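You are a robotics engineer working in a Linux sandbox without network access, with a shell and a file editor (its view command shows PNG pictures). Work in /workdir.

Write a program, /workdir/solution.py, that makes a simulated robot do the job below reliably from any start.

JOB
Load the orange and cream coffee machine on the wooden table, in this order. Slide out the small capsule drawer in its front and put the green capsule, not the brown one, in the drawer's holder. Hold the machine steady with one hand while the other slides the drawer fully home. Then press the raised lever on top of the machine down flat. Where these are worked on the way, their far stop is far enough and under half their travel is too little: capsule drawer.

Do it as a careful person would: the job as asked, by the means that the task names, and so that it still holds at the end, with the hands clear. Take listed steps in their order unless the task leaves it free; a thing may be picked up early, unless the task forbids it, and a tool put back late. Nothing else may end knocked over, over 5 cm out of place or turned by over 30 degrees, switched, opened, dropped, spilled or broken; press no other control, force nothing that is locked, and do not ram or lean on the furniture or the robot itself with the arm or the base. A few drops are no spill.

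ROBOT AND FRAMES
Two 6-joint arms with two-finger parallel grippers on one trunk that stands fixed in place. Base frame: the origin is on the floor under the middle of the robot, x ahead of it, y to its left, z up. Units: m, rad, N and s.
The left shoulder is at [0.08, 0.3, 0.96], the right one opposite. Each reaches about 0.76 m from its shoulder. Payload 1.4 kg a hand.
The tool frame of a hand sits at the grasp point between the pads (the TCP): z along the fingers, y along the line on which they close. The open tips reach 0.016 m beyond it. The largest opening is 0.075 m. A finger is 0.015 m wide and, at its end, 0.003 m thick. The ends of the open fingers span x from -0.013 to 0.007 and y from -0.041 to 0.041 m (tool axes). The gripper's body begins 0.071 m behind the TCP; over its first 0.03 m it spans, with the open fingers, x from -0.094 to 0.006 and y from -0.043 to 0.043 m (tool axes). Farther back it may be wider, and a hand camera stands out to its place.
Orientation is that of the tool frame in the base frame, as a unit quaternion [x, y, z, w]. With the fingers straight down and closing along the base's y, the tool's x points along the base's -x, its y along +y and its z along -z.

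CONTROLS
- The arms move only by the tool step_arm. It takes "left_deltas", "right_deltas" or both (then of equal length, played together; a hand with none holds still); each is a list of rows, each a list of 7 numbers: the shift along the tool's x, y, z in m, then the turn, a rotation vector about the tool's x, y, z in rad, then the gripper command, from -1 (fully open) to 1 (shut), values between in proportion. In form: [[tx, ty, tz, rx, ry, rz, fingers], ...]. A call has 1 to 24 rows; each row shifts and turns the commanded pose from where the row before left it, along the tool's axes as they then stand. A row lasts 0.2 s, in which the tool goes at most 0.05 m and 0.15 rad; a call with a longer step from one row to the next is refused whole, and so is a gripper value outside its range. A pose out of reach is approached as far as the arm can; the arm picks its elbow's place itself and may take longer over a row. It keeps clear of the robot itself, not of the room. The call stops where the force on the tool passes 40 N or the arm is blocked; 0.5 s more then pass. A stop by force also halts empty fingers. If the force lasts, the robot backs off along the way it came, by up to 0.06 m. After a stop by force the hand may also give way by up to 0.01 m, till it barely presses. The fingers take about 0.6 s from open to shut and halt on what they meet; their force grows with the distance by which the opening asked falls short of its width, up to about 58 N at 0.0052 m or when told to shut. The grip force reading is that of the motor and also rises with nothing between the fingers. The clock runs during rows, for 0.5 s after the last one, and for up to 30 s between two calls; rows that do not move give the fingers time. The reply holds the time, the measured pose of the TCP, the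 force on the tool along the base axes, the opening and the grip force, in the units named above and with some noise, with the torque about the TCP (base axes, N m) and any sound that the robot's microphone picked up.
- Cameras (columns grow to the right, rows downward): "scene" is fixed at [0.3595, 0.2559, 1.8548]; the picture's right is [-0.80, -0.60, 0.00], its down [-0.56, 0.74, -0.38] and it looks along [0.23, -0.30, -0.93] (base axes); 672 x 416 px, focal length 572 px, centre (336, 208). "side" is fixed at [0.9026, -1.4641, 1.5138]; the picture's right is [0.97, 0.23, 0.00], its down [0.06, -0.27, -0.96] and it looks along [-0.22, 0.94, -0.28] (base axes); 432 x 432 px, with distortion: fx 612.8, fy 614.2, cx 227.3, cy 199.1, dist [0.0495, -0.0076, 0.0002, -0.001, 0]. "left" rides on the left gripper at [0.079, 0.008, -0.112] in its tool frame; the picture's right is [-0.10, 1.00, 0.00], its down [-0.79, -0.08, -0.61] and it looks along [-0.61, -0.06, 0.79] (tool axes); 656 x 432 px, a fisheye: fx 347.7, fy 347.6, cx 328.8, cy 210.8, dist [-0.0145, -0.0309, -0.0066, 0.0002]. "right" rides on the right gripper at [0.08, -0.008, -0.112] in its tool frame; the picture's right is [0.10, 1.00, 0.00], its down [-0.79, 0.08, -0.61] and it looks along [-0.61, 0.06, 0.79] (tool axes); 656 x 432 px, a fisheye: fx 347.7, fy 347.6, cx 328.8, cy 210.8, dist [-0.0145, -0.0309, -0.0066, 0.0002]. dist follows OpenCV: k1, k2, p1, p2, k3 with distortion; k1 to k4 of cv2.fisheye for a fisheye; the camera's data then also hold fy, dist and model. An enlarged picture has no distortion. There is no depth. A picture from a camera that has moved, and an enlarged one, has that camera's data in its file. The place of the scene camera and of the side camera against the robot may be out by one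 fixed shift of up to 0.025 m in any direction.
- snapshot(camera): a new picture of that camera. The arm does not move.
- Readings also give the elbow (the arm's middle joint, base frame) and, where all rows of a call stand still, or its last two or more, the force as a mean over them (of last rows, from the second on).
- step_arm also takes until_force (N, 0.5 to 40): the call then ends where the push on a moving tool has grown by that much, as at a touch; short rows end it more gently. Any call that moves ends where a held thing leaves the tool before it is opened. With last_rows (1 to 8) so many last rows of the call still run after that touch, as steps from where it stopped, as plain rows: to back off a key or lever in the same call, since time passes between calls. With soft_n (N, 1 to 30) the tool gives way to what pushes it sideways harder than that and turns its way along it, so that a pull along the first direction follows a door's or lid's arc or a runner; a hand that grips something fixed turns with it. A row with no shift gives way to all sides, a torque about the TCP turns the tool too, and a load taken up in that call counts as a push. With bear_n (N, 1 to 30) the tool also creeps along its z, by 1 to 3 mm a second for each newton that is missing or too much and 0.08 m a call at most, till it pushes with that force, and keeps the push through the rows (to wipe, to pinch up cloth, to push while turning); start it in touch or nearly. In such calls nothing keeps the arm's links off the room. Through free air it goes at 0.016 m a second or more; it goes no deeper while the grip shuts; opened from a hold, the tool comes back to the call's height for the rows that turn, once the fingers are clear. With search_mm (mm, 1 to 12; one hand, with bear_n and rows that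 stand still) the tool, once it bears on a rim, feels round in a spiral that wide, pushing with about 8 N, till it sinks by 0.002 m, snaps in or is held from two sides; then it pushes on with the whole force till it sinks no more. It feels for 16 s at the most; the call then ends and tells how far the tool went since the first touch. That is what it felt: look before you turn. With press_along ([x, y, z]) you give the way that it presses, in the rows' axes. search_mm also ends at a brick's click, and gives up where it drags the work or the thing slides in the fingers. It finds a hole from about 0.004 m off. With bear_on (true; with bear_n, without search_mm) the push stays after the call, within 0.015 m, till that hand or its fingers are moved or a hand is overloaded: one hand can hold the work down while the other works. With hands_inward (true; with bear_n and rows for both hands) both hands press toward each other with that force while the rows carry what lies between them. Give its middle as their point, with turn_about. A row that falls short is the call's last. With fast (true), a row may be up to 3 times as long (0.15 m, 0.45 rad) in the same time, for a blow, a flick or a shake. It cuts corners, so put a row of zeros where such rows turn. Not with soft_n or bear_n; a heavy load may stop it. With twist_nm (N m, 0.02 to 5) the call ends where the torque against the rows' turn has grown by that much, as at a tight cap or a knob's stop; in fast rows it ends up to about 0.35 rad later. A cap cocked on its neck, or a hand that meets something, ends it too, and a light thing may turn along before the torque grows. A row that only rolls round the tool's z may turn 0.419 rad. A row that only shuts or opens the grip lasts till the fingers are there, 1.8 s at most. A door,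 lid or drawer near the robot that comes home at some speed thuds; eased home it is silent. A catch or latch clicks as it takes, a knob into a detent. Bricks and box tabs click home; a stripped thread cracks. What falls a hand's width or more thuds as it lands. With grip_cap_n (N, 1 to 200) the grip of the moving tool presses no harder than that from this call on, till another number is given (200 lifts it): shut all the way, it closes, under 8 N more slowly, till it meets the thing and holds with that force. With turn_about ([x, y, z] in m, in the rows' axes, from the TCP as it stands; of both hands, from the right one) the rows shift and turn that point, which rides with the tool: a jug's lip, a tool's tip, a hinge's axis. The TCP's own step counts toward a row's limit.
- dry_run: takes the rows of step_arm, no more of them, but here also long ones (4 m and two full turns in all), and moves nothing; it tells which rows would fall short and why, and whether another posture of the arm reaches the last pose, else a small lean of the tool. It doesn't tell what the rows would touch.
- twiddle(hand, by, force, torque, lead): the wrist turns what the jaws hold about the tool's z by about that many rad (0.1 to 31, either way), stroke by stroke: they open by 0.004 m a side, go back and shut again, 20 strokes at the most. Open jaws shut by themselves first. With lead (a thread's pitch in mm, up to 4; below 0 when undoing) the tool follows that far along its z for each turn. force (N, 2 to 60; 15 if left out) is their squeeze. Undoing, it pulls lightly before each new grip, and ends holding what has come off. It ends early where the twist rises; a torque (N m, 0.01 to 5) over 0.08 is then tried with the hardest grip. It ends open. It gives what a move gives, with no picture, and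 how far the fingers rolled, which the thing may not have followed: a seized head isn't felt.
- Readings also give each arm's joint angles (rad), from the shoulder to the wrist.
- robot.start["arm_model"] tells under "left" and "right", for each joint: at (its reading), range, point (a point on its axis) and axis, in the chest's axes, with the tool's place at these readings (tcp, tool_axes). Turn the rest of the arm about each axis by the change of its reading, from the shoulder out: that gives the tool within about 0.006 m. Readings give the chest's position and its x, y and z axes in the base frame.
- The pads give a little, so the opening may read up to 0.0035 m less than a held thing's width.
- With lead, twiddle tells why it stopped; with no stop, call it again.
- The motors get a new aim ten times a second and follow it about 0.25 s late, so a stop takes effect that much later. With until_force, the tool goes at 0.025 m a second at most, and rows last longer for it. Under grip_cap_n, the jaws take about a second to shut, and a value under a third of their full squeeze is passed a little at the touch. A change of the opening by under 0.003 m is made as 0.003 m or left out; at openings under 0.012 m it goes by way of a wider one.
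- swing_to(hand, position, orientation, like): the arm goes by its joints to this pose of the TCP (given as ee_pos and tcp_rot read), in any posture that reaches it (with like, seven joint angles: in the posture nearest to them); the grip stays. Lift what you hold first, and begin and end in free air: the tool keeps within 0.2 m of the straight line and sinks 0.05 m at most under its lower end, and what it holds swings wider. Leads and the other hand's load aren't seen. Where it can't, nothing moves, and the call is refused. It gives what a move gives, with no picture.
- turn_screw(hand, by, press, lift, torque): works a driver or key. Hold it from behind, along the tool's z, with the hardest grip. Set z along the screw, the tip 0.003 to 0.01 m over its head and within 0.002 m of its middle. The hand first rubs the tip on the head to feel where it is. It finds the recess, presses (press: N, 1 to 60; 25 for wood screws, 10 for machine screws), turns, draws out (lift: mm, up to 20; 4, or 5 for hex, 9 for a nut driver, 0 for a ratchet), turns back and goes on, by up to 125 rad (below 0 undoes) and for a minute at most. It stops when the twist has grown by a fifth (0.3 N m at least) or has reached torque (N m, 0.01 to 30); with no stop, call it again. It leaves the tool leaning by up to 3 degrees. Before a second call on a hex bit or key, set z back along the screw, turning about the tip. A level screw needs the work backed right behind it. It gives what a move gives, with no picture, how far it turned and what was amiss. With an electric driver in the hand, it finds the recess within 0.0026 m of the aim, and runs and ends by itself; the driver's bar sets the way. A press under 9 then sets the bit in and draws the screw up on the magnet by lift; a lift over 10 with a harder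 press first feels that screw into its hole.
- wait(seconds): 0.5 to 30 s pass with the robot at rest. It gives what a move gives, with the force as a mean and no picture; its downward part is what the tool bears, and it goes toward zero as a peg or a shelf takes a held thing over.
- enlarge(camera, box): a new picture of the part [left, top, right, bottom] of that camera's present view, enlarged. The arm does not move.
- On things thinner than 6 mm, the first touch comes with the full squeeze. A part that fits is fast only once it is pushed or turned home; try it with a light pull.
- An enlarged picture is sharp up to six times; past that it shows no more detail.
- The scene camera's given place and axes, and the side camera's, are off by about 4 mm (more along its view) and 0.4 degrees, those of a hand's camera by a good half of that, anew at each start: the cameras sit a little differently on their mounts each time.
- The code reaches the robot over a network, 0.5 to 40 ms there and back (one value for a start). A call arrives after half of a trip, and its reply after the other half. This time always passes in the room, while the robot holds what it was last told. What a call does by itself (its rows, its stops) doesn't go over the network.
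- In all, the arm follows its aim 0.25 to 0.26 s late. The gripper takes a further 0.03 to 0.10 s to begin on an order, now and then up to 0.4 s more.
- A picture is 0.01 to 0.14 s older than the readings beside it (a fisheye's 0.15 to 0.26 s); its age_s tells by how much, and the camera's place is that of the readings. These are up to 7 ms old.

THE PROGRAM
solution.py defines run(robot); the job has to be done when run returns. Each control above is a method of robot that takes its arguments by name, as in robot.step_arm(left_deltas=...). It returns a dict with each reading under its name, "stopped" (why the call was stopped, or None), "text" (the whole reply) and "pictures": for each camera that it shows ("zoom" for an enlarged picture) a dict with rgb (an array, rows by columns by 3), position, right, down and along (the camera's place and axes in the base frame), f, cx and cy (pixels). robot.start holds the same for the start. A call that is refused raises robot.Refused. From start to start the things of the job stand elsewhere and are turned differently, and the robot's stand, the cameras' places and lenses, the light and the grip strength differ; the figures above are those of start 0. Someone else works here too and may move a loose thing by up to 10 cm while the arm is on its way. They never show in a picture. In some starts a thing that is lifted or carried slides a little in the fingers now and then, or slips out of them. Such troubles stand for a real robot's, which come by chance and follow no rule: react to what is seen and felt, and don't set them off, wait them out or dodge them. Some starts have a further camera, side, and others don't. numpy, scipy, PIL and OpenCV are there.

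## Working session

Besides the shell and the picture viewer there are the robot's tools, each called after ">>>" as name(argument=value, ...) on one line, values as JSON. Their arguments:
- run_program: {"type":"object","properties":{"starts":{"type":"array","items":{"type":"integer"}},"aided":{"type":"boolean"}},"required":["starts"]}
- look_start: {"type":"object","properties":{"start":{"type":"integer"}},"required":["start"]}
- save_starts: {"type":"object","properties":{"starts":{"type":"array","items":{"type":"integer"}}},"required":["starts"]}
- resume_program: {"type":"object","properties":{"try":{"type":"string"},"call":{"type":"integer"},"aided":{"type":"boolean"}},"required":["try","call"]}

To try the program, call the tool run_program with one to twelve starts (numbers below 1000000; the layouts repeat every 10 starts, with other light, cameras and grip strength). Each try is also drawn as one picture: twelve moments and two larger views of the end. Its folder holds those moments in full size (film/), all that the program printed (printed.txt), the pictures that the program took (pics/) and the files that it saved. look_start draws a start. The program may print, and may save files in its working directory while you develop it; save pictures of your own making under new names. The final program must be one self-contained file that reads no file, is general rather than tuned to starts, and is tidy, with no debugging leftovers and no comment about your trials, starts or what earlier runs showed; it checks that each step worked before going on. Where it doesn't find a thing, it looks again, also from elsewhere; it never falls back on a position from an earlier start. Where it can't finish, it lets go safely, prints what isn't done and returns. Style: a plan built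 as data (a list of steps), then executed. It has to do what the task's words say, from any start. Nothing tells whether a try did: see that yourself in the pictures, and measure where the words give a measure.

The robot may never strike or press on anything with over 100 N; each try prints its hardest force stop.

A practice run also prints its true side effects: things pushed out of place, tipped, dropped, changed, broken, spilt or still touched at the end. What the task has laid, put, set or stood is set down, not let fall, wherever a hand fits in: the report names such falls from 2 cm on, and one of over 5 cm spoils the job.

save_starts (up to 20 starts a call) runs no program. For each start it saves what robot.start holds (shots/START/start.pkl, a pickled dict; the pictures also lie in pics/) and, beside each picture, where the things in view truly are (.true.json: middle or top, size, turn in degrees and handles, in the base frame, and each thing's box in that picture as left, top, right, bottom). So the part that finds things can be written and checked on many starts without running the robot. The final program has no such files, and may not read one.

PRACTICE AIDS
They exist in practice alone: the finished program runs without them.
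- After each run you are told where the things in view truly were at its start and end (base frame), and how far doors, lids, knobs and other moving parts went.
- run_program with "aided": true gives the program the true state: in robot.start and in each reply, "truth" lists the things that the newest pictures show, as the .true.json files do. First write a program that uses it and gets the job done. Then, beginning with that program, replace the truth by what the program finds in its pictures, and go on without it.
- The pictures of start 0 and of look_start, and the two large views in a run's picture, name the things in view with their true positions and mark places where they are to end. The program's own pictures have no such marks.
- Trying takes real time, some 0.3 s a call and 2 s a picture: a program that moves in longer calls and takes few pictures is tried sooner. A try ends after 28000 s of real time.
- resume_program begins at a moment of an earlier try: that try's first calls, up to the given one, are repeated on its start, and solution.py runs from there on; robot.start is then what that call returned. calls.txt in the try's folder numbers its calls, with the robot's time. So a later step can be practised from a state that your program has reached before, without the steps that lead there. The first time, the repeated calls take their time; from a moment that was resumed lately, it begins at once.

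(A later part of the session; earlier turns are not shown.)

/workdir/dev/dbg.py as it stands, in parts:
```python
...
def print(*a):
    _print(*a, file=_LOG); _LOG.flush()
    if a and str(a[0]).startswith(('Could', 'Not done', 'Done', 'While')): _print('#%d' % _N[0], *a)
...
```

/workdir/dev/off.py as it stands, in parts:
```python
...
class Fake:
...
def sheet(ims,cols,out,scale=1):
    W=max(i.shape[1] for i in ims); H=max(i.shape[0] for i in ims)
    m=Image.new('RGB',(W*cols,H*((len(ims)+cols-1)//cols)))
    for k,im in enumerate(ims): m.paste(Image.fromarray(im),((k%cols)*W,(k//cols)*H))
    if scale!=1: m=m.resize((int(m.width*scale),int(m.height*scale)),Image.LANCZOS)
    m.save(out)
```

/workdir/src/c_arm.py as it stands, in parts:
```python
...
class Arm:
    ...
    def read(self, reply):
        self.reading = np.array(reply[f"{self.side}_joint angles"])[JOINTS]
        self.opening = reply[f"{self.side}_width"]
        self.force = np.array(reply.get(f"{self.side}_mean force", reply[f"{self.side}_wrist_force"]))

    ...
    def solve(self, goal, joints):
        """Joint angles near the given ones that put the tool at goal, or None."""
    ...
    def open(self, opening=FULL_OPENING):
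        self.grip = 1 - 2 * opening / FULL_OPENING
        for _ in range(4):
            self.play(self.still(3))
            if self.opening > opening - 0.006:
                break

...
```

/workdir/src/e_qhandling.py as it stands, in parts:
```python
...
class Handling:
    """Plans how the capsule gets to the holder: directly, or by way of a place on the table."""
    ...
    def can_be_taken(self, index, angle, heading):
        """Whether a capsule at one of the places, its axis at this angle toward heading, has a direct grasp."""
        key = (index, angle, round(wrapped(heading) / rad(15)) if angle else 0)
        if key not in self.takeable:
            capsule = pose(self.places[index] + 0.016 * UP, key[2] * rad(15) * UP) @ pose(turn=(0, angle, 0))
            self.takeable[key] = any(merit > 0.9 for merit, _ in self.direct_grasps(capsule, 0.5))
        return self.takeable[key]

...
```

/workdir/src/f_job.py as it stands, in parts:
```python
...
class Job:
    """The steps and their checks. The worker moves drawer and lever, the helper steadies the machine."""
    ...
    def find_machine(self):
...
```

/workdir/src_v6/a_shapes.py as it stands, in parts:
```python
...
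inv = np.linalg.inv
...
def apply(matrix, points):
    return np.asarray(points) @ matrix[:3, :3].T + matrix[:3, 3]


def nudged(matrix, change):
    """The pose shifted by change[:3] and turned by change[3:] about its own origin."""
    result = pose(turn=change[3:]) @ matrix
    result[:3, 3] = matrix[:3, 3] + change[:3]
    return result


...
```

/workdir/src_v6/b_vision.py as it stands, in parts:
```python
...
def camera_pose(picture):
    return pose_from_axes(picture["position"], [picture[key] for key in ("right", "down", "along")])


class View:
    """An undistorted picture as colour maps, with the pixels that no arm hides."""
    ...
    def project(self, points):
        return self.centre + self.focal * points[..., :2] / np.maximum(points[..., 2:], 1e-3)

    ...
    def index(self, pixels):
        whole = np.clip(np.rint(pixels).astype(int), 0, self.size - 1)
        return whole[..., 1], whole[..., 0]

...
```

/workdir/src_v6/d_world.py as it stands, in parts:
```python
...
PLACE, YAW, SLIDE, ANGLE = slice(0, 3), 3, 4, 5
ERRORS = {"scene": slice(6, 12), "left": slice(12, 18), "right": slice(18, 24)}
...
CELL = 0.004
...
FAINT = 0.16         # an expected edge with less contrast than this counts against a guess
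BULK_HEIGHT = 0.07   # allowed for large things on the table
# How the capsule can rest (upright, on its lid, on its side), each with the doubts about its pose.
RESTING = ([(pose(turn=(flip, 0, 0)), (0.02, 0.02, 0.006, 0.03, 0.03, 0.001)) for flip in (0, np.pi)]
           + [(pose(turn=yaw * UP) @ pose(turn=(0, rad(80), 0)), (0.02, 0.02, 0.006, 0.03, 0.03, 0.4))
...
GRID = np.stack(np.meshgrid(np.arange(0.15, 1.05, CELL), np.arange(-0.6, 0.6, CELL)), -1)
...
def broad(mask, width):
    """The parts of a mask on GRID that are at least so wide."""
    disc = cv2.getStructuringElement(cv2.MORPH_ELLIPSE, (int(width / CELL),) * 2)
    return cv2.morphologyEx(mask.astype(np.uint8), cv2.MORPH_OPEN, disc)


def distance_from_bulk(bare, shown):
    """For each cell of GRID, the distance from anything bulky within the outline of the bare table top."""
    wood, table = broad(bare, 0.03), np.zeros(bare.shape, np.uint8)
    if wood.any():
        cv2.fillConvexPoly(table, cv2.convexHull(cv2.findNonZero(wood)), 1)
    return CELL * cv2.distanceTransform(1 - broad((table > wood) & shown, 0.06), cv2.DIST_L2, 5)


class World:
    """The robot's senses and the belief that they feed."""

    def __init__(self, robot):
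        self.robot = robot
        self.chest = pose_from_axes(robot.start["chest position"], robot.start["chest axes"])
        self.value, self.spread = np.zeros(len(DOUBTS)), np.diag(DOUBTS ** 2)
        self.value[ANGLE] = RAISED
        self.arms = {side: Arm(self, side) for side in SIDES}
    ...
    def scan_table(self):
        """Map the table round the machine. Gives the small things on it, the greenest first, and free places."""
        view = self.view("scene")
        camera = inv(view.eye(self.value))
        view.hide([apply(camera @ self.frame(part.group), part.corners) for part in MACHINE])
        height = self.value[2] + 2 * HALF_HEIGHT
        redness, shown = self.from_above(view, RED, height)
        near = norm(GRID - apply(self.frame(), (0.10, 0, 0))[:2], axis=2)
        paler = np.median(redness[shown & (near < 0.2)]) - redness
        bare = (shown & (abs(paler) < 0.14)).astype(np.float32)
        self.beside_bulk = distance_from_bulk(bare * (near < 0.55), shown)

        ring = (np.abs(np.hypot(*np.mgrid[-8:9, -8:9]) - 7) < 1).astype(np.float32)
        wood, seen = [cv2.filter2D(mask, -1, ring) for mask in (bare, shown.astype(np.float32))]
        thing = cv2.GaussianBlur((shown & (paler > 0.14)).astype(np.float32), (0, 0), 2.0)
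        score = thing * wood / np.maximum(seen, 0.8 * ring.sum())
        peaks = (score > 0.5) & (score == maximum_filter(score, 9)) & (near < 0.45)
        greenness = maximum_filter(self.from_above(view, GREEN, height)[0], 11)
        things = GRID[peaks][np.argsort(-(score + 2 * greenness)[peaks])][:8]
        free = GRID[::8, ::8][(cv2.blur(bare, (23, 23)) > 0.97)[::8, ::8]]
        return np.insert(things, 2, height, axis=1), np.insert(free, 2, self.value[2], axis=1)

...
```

```bash
cd /workdir && awk '/> set_down/{n++} n>=2' runs/059_start3343/log.txt | cut -c1-250 | sed -n 10,75p; echo ======; awk '/> find_capsule/{n++} n>=1' runs/059_start3232/log.txt | cut -c1-250 | sed -n 1,50p
```

```text
  #95 t145.4 r n3  uvz [217.4 119.9  23.9] F(uvz) [3.7 0.3 0.8] w 0.0578  
  #96 t147.4 r n7  uvz [193.1 159.8  89.9] F(uvz) [ 0.7 -1.  -2.6] w 0.0578  
  #97 t148.7 r n3  uvz [192.6 159.9  91.1] F(uvz) [-1.  -0.4 -1. ] w 0.0749  
> find_capsule
> clear_hands
  #98 t151.9 r n13  uvz [363.4 396.4 247.2] F(uvz) [-1.3 -0.3  2.4] w 0.0749  
  #99 pic scene C=[0.466,-0.104,0.766]/78
  #100 pic scene
     capsule overlap 0.59 (next 0.58) xyz [ 0.462 -0.107  0.768] uvz [230.1 104.1  13.7] axis [-0.405  0.896  0.182]
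> take_capsule
     grasp right heading 0 (-71) tilt -35 lean 45 cpu 1 clutter [[0.39, -0.03, 0.78], [0.81, -0.31, 0.78], [0.33, -0.06, 0.78], [0.56, -0.29, 0.78]]
> survey right
  #101 t157.5 r n15  uvz [315.5  -2.7 261.1] F(uvz) [0.3 2.5 0.2] w 0.0749  
  #102 pic right
     machine fit n 141 share 0.71 s 0.0684 lev 54.5 corr [-0.6  0.1  0.9]
  #103 t160.1 r n3  uvz [315.   -2.7 262.7] F(uvz) [0.3 1.3 0.2] w 0.0570  
  #104 t163.9 r n16  uvz [209.9 154.7  91.9] F(uvz) [6.2 0.4 0.3] w 0.0570  
  #105 pic right
     capsule overlap 0.67 (next 0.60) xyz [ 0.462 -0.102  0.759] uvz [230.3  99.4   4.6] axis [-0.459  0.868  0.188]
  #106 t166.0 r n3  uvz [212.3 128.9  57.1] F(uvz) [8.4 1.1 0.4] w 0.0570  
  #107 pic right
     capsule overlap 0.66 (next 0.63) xyz [ 0.463 -0.104  0.768] uvz [229.  101.7  14.3] axis [-0.468  0.855  0.222]
  #108 t168.1 r n2  uvz [218.8 123.1  47.3] F(uvz) [-4.1  0.2  0.9] w 0.0570  
  #109 pic right
     capsule overlap 0.69 (next 0.68) xyz [ 0.464 -0.105  0.768] uvz [228.5 102.   14.2] axis [-0.466  0.857  0.219]
  #110 t171.5 r n4  uvz [225.6 107.2  27.2] F(uvz) [-0.4  0.7  1.5] w 0.0570  
     settled [-0.1  0.4 -1.7]
  #111 t173.8 r n2 {'grip_cap_n': 12} uvz [228.6 107.   22.2] F(uvz) [0.8 0.5 0.4] w 0.0376  
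  #112 t174.8 r n2 {'grip_cap_n': 12} uvz [228.6 107.   22.2] F(uvz) [ 0.1  0.5 -0.3] w 0.0376  
  #113 t178.2 r n9  uvz [214.4 133.1  78.2] F(uvz) [ 4.5  0.5 -0.2] w 0.0179 stopped in row 9 (right hand): the held thing left the tool; the comma ['heard: thud, thud']
!! take_capsule the right arm stopped in row 9 (right hand): the held thing left the tool; the commanded pose is now the measured one
Could not pick up the green capsule: the right arm stopped in row 9 (right hand): the held thing left the tool; the commanded pose is now the measured one.
> let_go
  #114 t179.1 r n2 {'grip_cap_n': 12} uvz [214.4 133.1  78.2] F(uvz) [ 3.1 -0.2 -0.4] w 0.0000  
  #115 t180.1 r n2 {'grip_cap_n': 12} uvz [214.4 133.1  78.2] F(uvz) [ 0.5 -0.  -0.2] w 0.0000  
  #116 t181.0 r n2  uvz [214.4 133.1  78.2] F(uvz) [ 0.8 -0.2 -0.2] w 0.0000  
  #117 t182.7 r n3  uvz [214.8 133.2  78.3] F(uvz) [ 3.6 -0.  -0.3] w 0.0749  
  #118 t183.9 r n3  uvz [204.  155.6 109. ] F(uvz) [5.3 0.  0.7] w 0.0749  
  #119 t184.8 l n2  uvz [ 427.4 -375.2  246.9] F(uvz) [ 0.7  0.9 -0.6] w 0.0749  
> clear_hands
  #120 t188.1 r n13  uvz [363.3 394.1 249.4] F(uvz) [-2.3 -0.5  1.9] w 0.0749  
> find_machine
  #121 pic scene
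  #122 pic scene
     machine fit n 147 share 0.75 s 0.0682 lev 54.5 corr [-2.7 -1.4 -3.9]
     machine fit n 142 share 0.73 s 0.0681 lev 54.3 corr [30.8 21.2 93.5]
     machine fit n 145 share 0.75 s 0.0681 lev 54.4 corr [15.9 12.  44.9]
> overview 
> clear_hands
  #123 pic scene
     machine fit n 145 share 0.74 s 0.0680 lev 54.5 corr [-0.2 -0.  -0.1]
> release_machine
> overview 
> clear_hands
  #124 pic scene
     machine fit n 143 share 0.73 s 0.0682 lev 54.5 corr [ 0.1 -0.  -0.1]
> find_capsule
> clear_hands
  #125 pic scene
  #126 pic scene
  #127 pic scene
  #128 pic scene
  #129 pic scene
  #130 pic scene
  #131 pic scene
  #132 pic scene
======
> find_capsule
> clear_hands
  #41 pic scene
  #42 pic scene
     capsule overlap 0.92 (next 0.92) xyz [ 0.356 -0.063  0.766] uvz [248.   95.2  15.8] axis [0.003 0.002 1.   ]
> survey right
  #43 t61.9 r n15  uvz [317.4  -1.  258.4] F(uvz) [-1.6 -0.7  0.6] w 0.0751  
  #44 pic right
     machine fit n 153 share 0.81 s 0.0708 lev 54.5 corr [10.1 -1.2 -3.9]
  #45 t63.6 r n3  uvz [326.7  -1.5 256.3] F(uvz) [ 0.1  2.5 -0.8] w 0.0580  
  #46 t69.7 r n24  uvz [275.5 291.  195.6] F(uvz) [ 2.6  1.1 -1.1] w 0.0580  
  #47 t73.0 r n14  uvz [234.8 106.7 112.9] F(uvz) [ 4.7  4.2 -0.8] w 0.0580  
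  #48 pic right
     capsule overlap 0.59 (next 0.59) xyz [ 0.344 -0.068  0.759] uvz [263.  100.4  10.3] axis [-0.011 -0.005  1.   ]
  #49 t79.5 r n24  uvz [303.1 418.2 251.9] F(uvz) [ 1.7 -1.9 -2.4] w 0.0580  
  #50 t84.7 r n23  uvz [250.7 108.1  74.9] F(uvz) [3.5 2.6 0.8] w 0.0580  
  #51 pic right
     capsule overlap 0.56 (next 0.56) xyz [ 0.344 -0.066  0.76 ] uvz [262.9  99.1  10.8] axis [-0.011 -0.01   1.   ]
  #52 t86.5 r n2  uvz [252.4 106.2  56.2] F(uvz) [-0.1  0.4  1.3] w 0.0580  
  #53 pic right
     capsule overlap 0.54 (next 0.53) xyz [ 0.344 -0.067  0.76 ] uvz [262.8  99.4  10.5] axis [-0.009 -0.01   1.   ]
  #54 t89.3 r n4  uvz [248.2  98.8  40.5] F(uvz) [-0.9  2.7  5.3] w 0.0580  
Could not pick up the green capsule: the right hand is held up 0.017 m from its place.
> let_go
  #55 t90.2 l n2  uvz [ 300.6 -353.4  253.2] F(uvz) [ 1.3 -0.5 -2.4] w 0.0745  
  #56 t91.2 r n2  uvz [247.8  98.9  40.5] F(uvz) [0.3 2.4 2.9] w 0.0580  
  #57 t92.5 r n3  uvz [247.8  98.9  40.5] F(uvz) [-0.4  1.3  3.2] w 0.0751  
  #58 t93.7 r n3  uvz [252.  107.7  69.6] F(uvz) [ 0.6 -0.1 -2. ] w 0.0751  
> clear_hands
  #59 t98.9 r n23  uvz [305.5 416.7 249.7] F(uvz) [ 1.5 -1.6 -3.3] w 0.0751  
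> find_machine
  #60 pic scene s=0.0706
  #61 pic scene
     machine fit n 134 share 0.70 s 0.0699 lev 54.4 corr [18.5 21.5 51. ]
     machine fit n 134 share 0.70 s 0.0700 lev 54.5 corr [3.4 1.2 2. ]
     machine fit n 139 share 0.73 s 0.0699 lev 54.4 corr [19.1  9.1 51. ]
> overview 
> clear_hands
  #62 pic scene
     machine fit n 139 share 0.72 s 0.0695 lev 54.5 corr [-0.1 -0.  -0.2]
> release_machine
> overview 
> clear_hands
  #63 pic scene
     machine fit n 138 share 0.72 s 0.0694 lev 54.4 corr [ 0.   0.1 -0. ]
> find_capsule
> clear_hands
  #64 pic scene
  #65 pic scene
     capsule overlap 0.92 (next 0.92) xyz [ 0.358 -0.062  0.766] uvz [248.1  95.3  16.6] axis [0.009 0.004 1.   ]
```

View /workdir/runs/059_start3343/film.png

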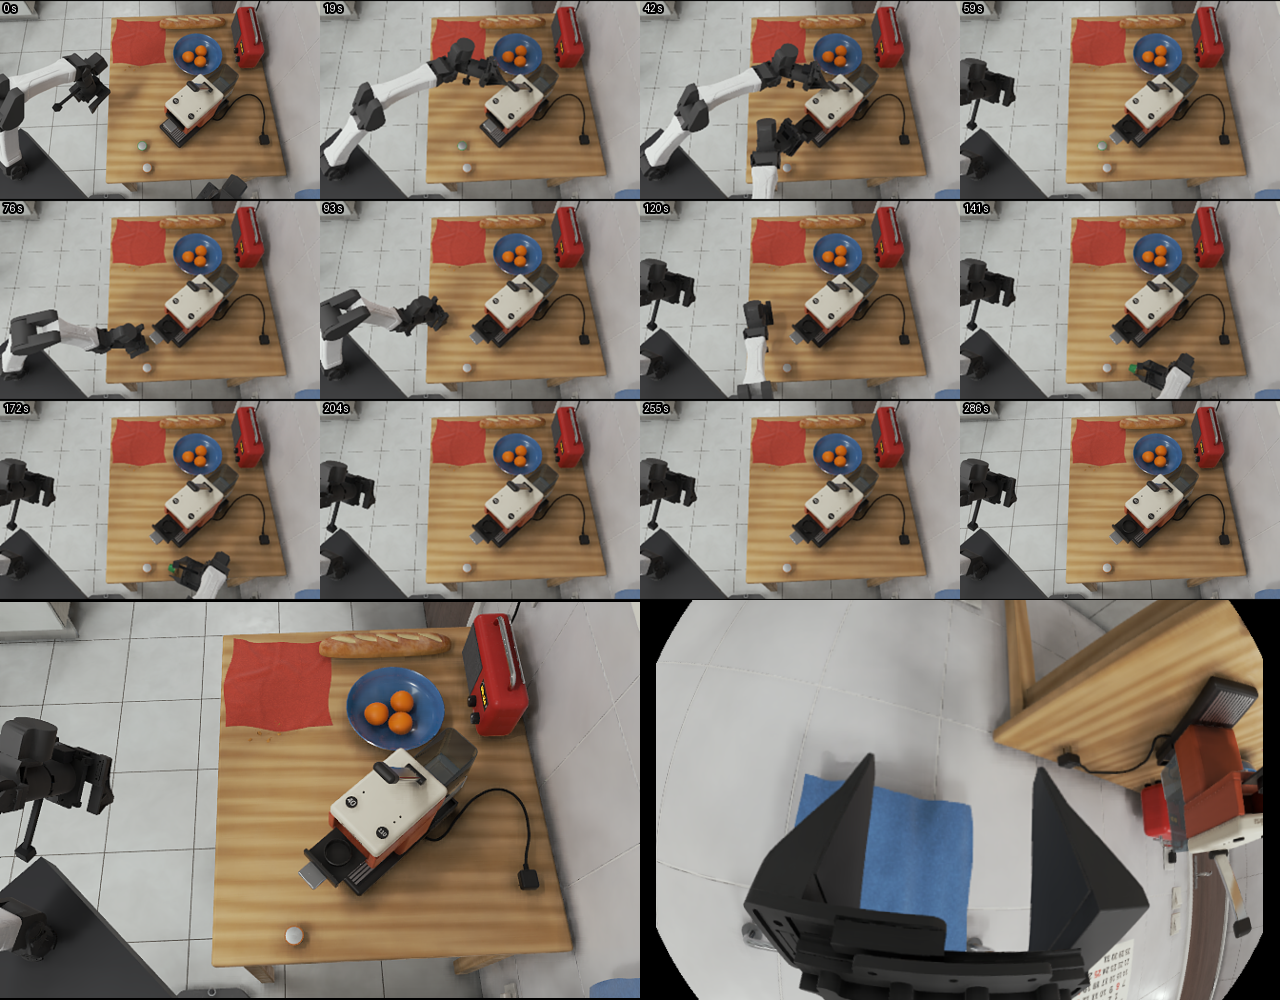

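```bash
cd /workdir && cat dev/off.py; echo ----; cat dev/under2.py; echo ----; cat dev/t21.py; ls shots | tr '\n' ' '; sed -n 1,60p src/f_job.py
```

```text
import sys, pickle, json, time, glob
import numpy as np, cv2
from PIL import Image
src=''.join(open(f).read() for f in sorted(glob.glob('/workdir/src/[a-z]_*.py')))
exec(compile(src,'solution','exec'))
np.set_printoptions(precision=3,suppress=True,linewidth=200)
class Fake:
    Refused=KeyError
    def __init__(s,st):
        s.start=pickle.load(open(f'/workdir/shots/{st}/start.pkl','rb')); s.pics=dict(s.start['pictures'])
        s.things=json.load(open(f'/workdir/shots/{st}/pics/000_scene.true.json'))['things']
    def enlarge(s,camera,box):
        p=dict(s.pics[camera])
        if camera=='scene':
            l,t,r,b=box; k=672/max(r-l,b-t)
            p['rgb']=cv2.resize(p['rgb'][t:b,l:r],None,fx=k,fy=k,interpolation=cv2.INTER_CUBIC); p['f']*=k; p['cx']=(p['cx']-l)*k; p['cy']=(p['cy']-t)*k
        return {'pictures':{'zoom':p},'text':''}
def true_machine(things):
    t={x['name']:x for x in things}
    C=np.array(t['capsule coffee machine']['centre']); h=np.array(t['capsule drawer']['handles'][0]); pv=np.array(t['piercing lever']['pivot'])
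    return np.r_[C[:2],.75,np.arctan2(*(h-pv)[1::-1])%(2*np.pi)]
def sheet(ims,cols,out,scale=1):
    W=max(i.shape[1] for i in ims); H=max(i.shape[0] for i in ims)
    m=Image.new('RGB',(W*cols,H*((len(ims)+cols-1)//cols)))
    for k,im in enumerate(ims): m.paste(Image.fromarray(im),((k%cols)*W,(k//cols)*H))
    if scale!=1: m=m.resize((int(m.width*scale),int(m.height*scale)),Image.LANCZOS)
    m.save(out)
----
# development only: before the job, stand the capsule near where the open drawer will cover it
_fm0 = PLAN[0].act
_placed = []
def find_machine(self):
    _fm0(self)
    if not _placed:
        _placed.append(1)
        rng = np.random.default_rng(int(abs(self.world.value[:4].sum()) * 1e7))
        u, v = rng.uniform(0.215, 0.255), rng.uniform(-0.06, 0.06)
        self.find_capsule(); self.lift_capsule(); arm = self.carrier
        place = apply(self.world.frame(), (u, v, 0.017))
        tools = [hand_pose((0, 0, 0), self.world.heading + s, lean_of(self.in_hand)) for s in rad([0, -20, 20, -40, 40, -60, 60])]
        for t in tools: t[:3, 3] = place - t[:3, :3] @ self.in_hand[:3, 3]
        self.taken_at = max(tools, key=lambda t: self.planner.rate(arm, [t], GRASP_OPENING))
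        self.handling.setting_down = lambda *a: None
        self.set_down(); self.clear_hands(); _print('placed %.3f %.3f' % (u, v))
PLAN[0] = PLAN[0]._replace(act=find_machine)
----
exec(open('/workdir/dev/off.py').read())
import re, multiprocessing as mp
BASE=list(CONTRASTS)
def job(d):
    S=pickle.load(open(d+'/fits.pkl','rb')); L=open(d+'/log.txt').read().splitlines()
    info={}; s=0
    for l in L:
        m=re.search(r' s=([\d.-]+)',l)
        if m: s=float(m[1])
        m=re.match(r'  #(\d+) pic (\w+)',l)
        if m: info[int(m[1])]=(m[2],s)
    out=[]
    for n,(k,_,pic,free,fr,val) in {r[1]:r for r in S if r[0]=='m'}.items():
        cam,s=info[n]
        v=View(pic); v.free=np.unpackbits(free)[:v.free.size].reshape(v.free.shape).astype(bool)
        def model(t):
            b=fr[0]@pose(t[:3],t[3:6]); return [b,b@pose((t[6],0,0)),b@pose(PIVOT,(0,-t[7],0))]
        row=[cam=='scene',s]
        for c in (BASE[:-1],BASE):
            CONTRASTS[:]=c
            r=fit(v,MACHINE,(0,1,2),model,np.r_[[0]*6,s,val[ANGLE]],np.diag(np.square([.003]*3+[.007]*3+[.02,.02])),reaches=REACHES[2:])
            row+=[(r.value[6]-s)*1e3,r.share]
        out.append(row)
    return out
if __name__=='__main__':
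    ds=sorted(d[:-9] for d in glob.glob('/workdir/runs/*/fits.pkl') if int(d.split('/')[3][:3]) in (26,28,29,32,34,37))
    with mp.Pool(2) as p: R=np.array(sum(p.map(job,ds),[]))
    for sc in (1,0):
        for o in (0,1):
            x=R[(R[:,0]==sc)&((R[:,1]>.03)==o)]; print('scene' if sc else 'hand','out' if o else 'in',len(x),'old',x[:,2].mean().round(2),x[:,2].std().round(2),np.percentile(x[:,2],[0,5,95,100]).round(1),x[:,3].mean().round(2),'| steel',x[:,4].mean().round(2),x[:,4].std().round(2),np.percentile(x[:,4],[0,5,95,100]).round(1),x[:,5].mean().round(2))
0 1 10 1040 11 1151 12 1262 13 1373 14 1484 15 1595 16 1606 17 1717 18 1828 19 1939 2 2043 2156 3 4 5 533 6 7 8 802 810 821 833 844 855 866 877 888 899 9 922 937 

# ---------------------------------------------------------------- the steps

KNOB_SPOT = np.array([0.166, 0.0, 0.003])   # in the lever's frame
TAB_TILT = rad(52)
KNOB_TILTS = rad([50, 90])                  # of the hand on the flat and on the raised lever
HOLD_TILTS, HOLD_SWINGS = rad([45, 55, 65, 72, 78]), rad([40, 55, 70, 85])
CAPSULE_GRIP, HANDLE_GRIP, KNOB_GRIP = 12, 35, 52
HOLD_FORCE, MOST_LEVER_FORCE = 8.0, 30.0
SLIDES = (SLIDE, np.linspace(0, TRAVEL, 19))
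ANGLES = (ANGLE, np.linspace(0, RAISED, 19))
LOW_ANGLES = (ANGLE, rad(np.linspace(0, 33, 23)))
SEARCH_PLACES = [(0.22, 0.0), (0.32, 0.15), (0.32, -0.15), (0.10, 0.17), (0.10, -0.17)]   # in the machine's frame


class Job:
    """The steps and their checks. The worker moves drawer and lever, the helper steadies the machine."""

    def __init__(self, robot):
        self.world = World(robot)
        self.planner = Planner(self.world)
        self.worker = self.helper = self.carrier = self.handling = None
        self.in_hand = self.taken_at = None   # the capsule in the tool's frame, and the tool when it took it
        self.holding = self.loaded = self.latched = False
        self.tab_grip = 0.0                   # how far the tool is in front of the drawer's origin
        self.variety = 0.0                    # how much of a rating is left to chance

    def pick(self, options):
        """(rating, choice) of the best of these (rating, demerit, choice); after trouble, of one of the good ones."""
        return first_choice((rating * (1 - self.variety * self.world.chance.random()) - demerit, rating, choice)
                            for rating, demerit, choice in options)[1:]

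    def at(self, group, point, tilt, swing=0.0):
        """A tool pose at a point of the machine, facing its front but for a swing to the side."""
        return hand_pose(apply(self.world.frame(group), point), self.world.heading + swing, tilt)

    def at_tab(self, out=0.0):
        return self.at(DRAWER, TAB + (out, 0, 0), TAB_TILT)

    def at_knob(self, angle):
        """The tool pose that pinches the ends of the lever's knob when the lever stands at this angle."""
        knob = apply(pose(PIVOT, (0, -angle, 0)), KNOB_SPOT)
        return self.at(BODY, knob, np.interp(angle, (0, RAISED), KNOB_TILTS)) @ pose(-PINCH)

    def survey(self, arm, scan=None):
        """Look at the machine from well in front of it, which also calibrates this arm."""
        views = []
        for tilt, swing in itertools.product(rad([50, 65]), rad(np.arange(0, 91, 15))):
            view = backed(self.at(DRAWER, TAB + (0, 0, 0.01), tilt, -arm.outward * swing), 0.11)
            views.append((self.planner.rate(arm, [view]), 0.1 * swing ** 2 + 2 * tilt, view))
        self.planner.travel(arm, self.pick(views)[1])
        self.world.look_at_machine(arm.side, scan)

    def overview(self, scan):
        """Look at the machine from above with the hands out of the way, or else from the front."""
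        self.clear_hands()
        try:
            self.world.look_at_machine("scene", scan)
        except Trouble:
```

```bash
cd /workdir && python3 - <<'EOF'
p='src/d_world.py'; s=open(p).read()
old=s[s.index('def distance_from_bulk'):s.index('class World:')]
new='''def filled(mask):
    """The cells of GRID within the convex outline of a mask."""
    inside = np.zeros(mask.shape, np.uint8)
    if mask.any():
        cv2.fillConvexPoly(inside, cv2.convexHull(cv2.findNonZero(mask)), 1)
    return inside


def depth_in(mask):
    """For each cell of GRID, how far it lies inside a mask."""
    return CELL * cv2.distanceTransform(mask, cv2.DIST_L2, 5)


'''
s=s.replace(old,new)
old='''        self.beside_bulk = distance_from_bulk(bare * (near < 0.55), shown)
'''
assert old in s
s=s.replace(old,'''        open_top = broad(bare * (near < 0.55), 0.03)
        table = filled(open_top)
        self.beside_bulk = depth_in(1 - broad((table > open_top) & shown, 0.06))
''')
old='''        free = GRID[::8, ::8][(cv2.blur(bare, (23, 23)) > 0.97)[::8, ::8]]
'''
assert old in s
s=s.replace(old,'''        free = GRID[::8, ::8][((cv2.blur(bare, (23, 23)) > 0.97) & (depth_in(table) > EDGE_MARGIN))[::8, ::8]]
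''')
s=s.replace('''BULK_HEIGHT = 0.07   # allowed for large things on the table
''','''BULK_HEIGHT = 0.07   # allowed for large things on the table
EDGE_MARGIN = 0.10   # the capsule is set down no nearer than this to the table's edge
''')
open(p,'w').write(s)
EOF
grep -n "distance_from_bulk" src/*.py; grep -n "def find_machine" -A22 src/f_job.py
cat > dev/t22.py <<'EOF'
exec(open('/workdir/dev/off.py').read())
ims=[]
for st in list(range(10))+[1040,1262,1484,1606,1828]:
    r=Fake(st); job=Job(r); w=job.world
    assert w.find_machine('scene'); w.value[SLIDE]=0.07
    for a in w.arms.values(): a.reading=a.solve(a.home,a.rest)
    row=[]
    for EDGE_MARGIN in (0,0.08,0.10,0.12):
        for a in w.arms.values(): a.read(r.start)
        things,free=w.scan_table(); w.clutter=list(things[1:])
        for a in w.arms.values(): a.reading=a.solve(a.home,a.rest)
        h=Handling(w,job.planner,list(w.arms.values()),free)
        ok=[i for i in range(len(h.places)) if h.can_be_taken(i,0.0,0.0)]
        row.append('%d/%d of %d'%(len(ok),len(h.places),len(free)))
        if EDGE_MARGIN==0.10:
            pic=r.start['pictures']['scene']; im=pic['rgb'].copy(); v=View(pic)
            for i,p in enumerate(h.places):
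                px=v.project(apply(inv(nudged(camera_pose(pic),w.value[ERRORS['scene']])),p[None]))[0]
                cv2.circle(im,tuple(int(x) for x in px),6,(0,255,0) if i in ok else (255,0,255),-1)
            ims.append(im)
    print(st,row,flush=True)
sheet(ims,4,'/workdir/view/a.png',0.6)
EOF
timeout 570 python3 dev/t22.py
```

```text
65:    def find_machine(self):
66-        world = self.world
67-        found = world.find_machine("scene")
68-        for arm in world.arms.values():
69-            if not found:
70-                arm.move(arm.lookout)
71-                found = world.find_machine(arm.side)
72-                arm.move(arm.home)
73-        require(found, "the coffee machine is not to be seen")
74-        self.share_work(lambda arm: min(self.planner.reach(arm, [self.at_tab(), self.at_tab(TRAVEL)]),
75-                                        10 * self.best_hold(arm.other)[0]))
76-        self.look_at_drawer()
77-
78-    def share_work(self, fitness):
79-        self.helper, self.worker = sorted(self.world.arms.values(), key=fitness)
80-
81-    def check_reach(self):
82-        require(self.planner.reach(self.worker, [self.at_tab()]) > 0, "the drawer is out of reach")
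83-
84-    def best_hold(self, arm):
85-        """(rating, tool pose in the machine's frame) of the best way to bear on the top, beside the lever."""
86-        parts = [part for part in MACHINE if part.group != BODY or part.high[2] > TOP]
87-        frame, options = self.world.frame(), []
0 ['8/8 of 64', '8/8 of 38', '6/8 of 21', '4/6 of 16']
1 ['8/8 of 109', '8/8 of 84', '8/8 of 58', '8/8 of 46']
2 ['8/8 of 102', '8/8 of 75', '8/8 of 59', '8/8 of 34']
3 ['8/8 of 51', '8/8 of 33', '6/8 of 20', '2/4 of 13']
4 ['8/8 of 86', '8/8 of 61', '8/8 of 47', '8/8 of 43']
5 ['8/8 of 79', '8/8 of 50', '5/8 of 27', '5/8 of 27']
6 ['8/8 of 83', '8/8 of 53', '8/8 of 40', '7/8 of 31']
7 ['8/8 of 62', '8/8 of 36', '8/8 of 33', '4/7 of 15']
8 ['8/8 of 86', '8/8 of 64', '8/8 of 55', '8/8 of 41']
9 ['8/8 of 87', '8/8 of 57', '8/8 of 29', '7/8 of 24']
1040 ['6/8 of 52', '5/8 of 36', '3/8 of 25', '3/6 of 17']
1262 ['8/8 of 75', '8/8 of 51', '8/8 of 41', '6/7 of 15']
1484 ['8/8 of 94', '8/8 of 74', '8/8 of 56', '8/8 of 51']
1606 ['8/8 of 86', '8/8 of 64', '8/8 of 51', '7/8 of 33']
1828 ['8/8 of 89', '8/8 of 71', '8/8 of 49', '8/8 of 44']
```

View /workdir/view/a.png

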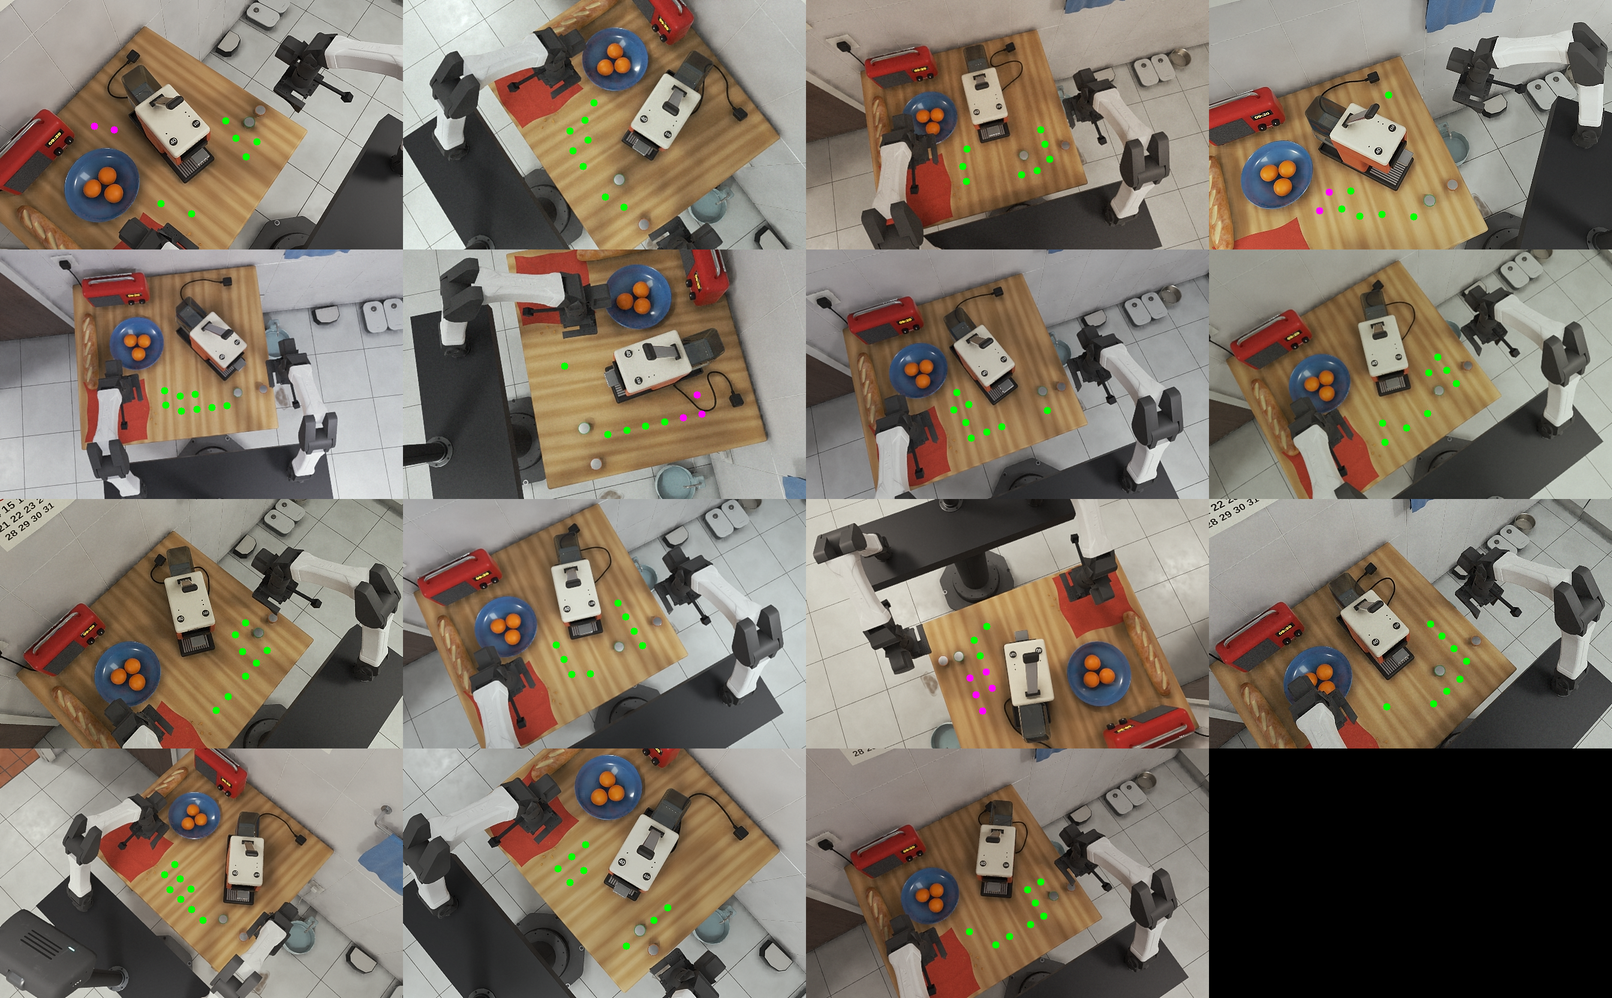

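```bash
cd /workdir && sed -i 's/^EDGE_MARGIN = 0.10 /EDGE_MARGIN = 0.09 /' src/d_world.py && grep -n EDGE_MARGIN src/*.py && sh dev/mk.sh dev/dbg.py dev/setdown2.py
```

```text
src/d_world.py:14:EDGE_MARGIN = 0.09   # the capsule is set down no nearer than this to the table's edge
src/d_world.py:239:        free = GRID[::8, ::8][((cv2.blur(bare, (23, 23)) > 0.97) & (depth_in(table) > EDGE_MARGIN))[::8, ::8]]
```

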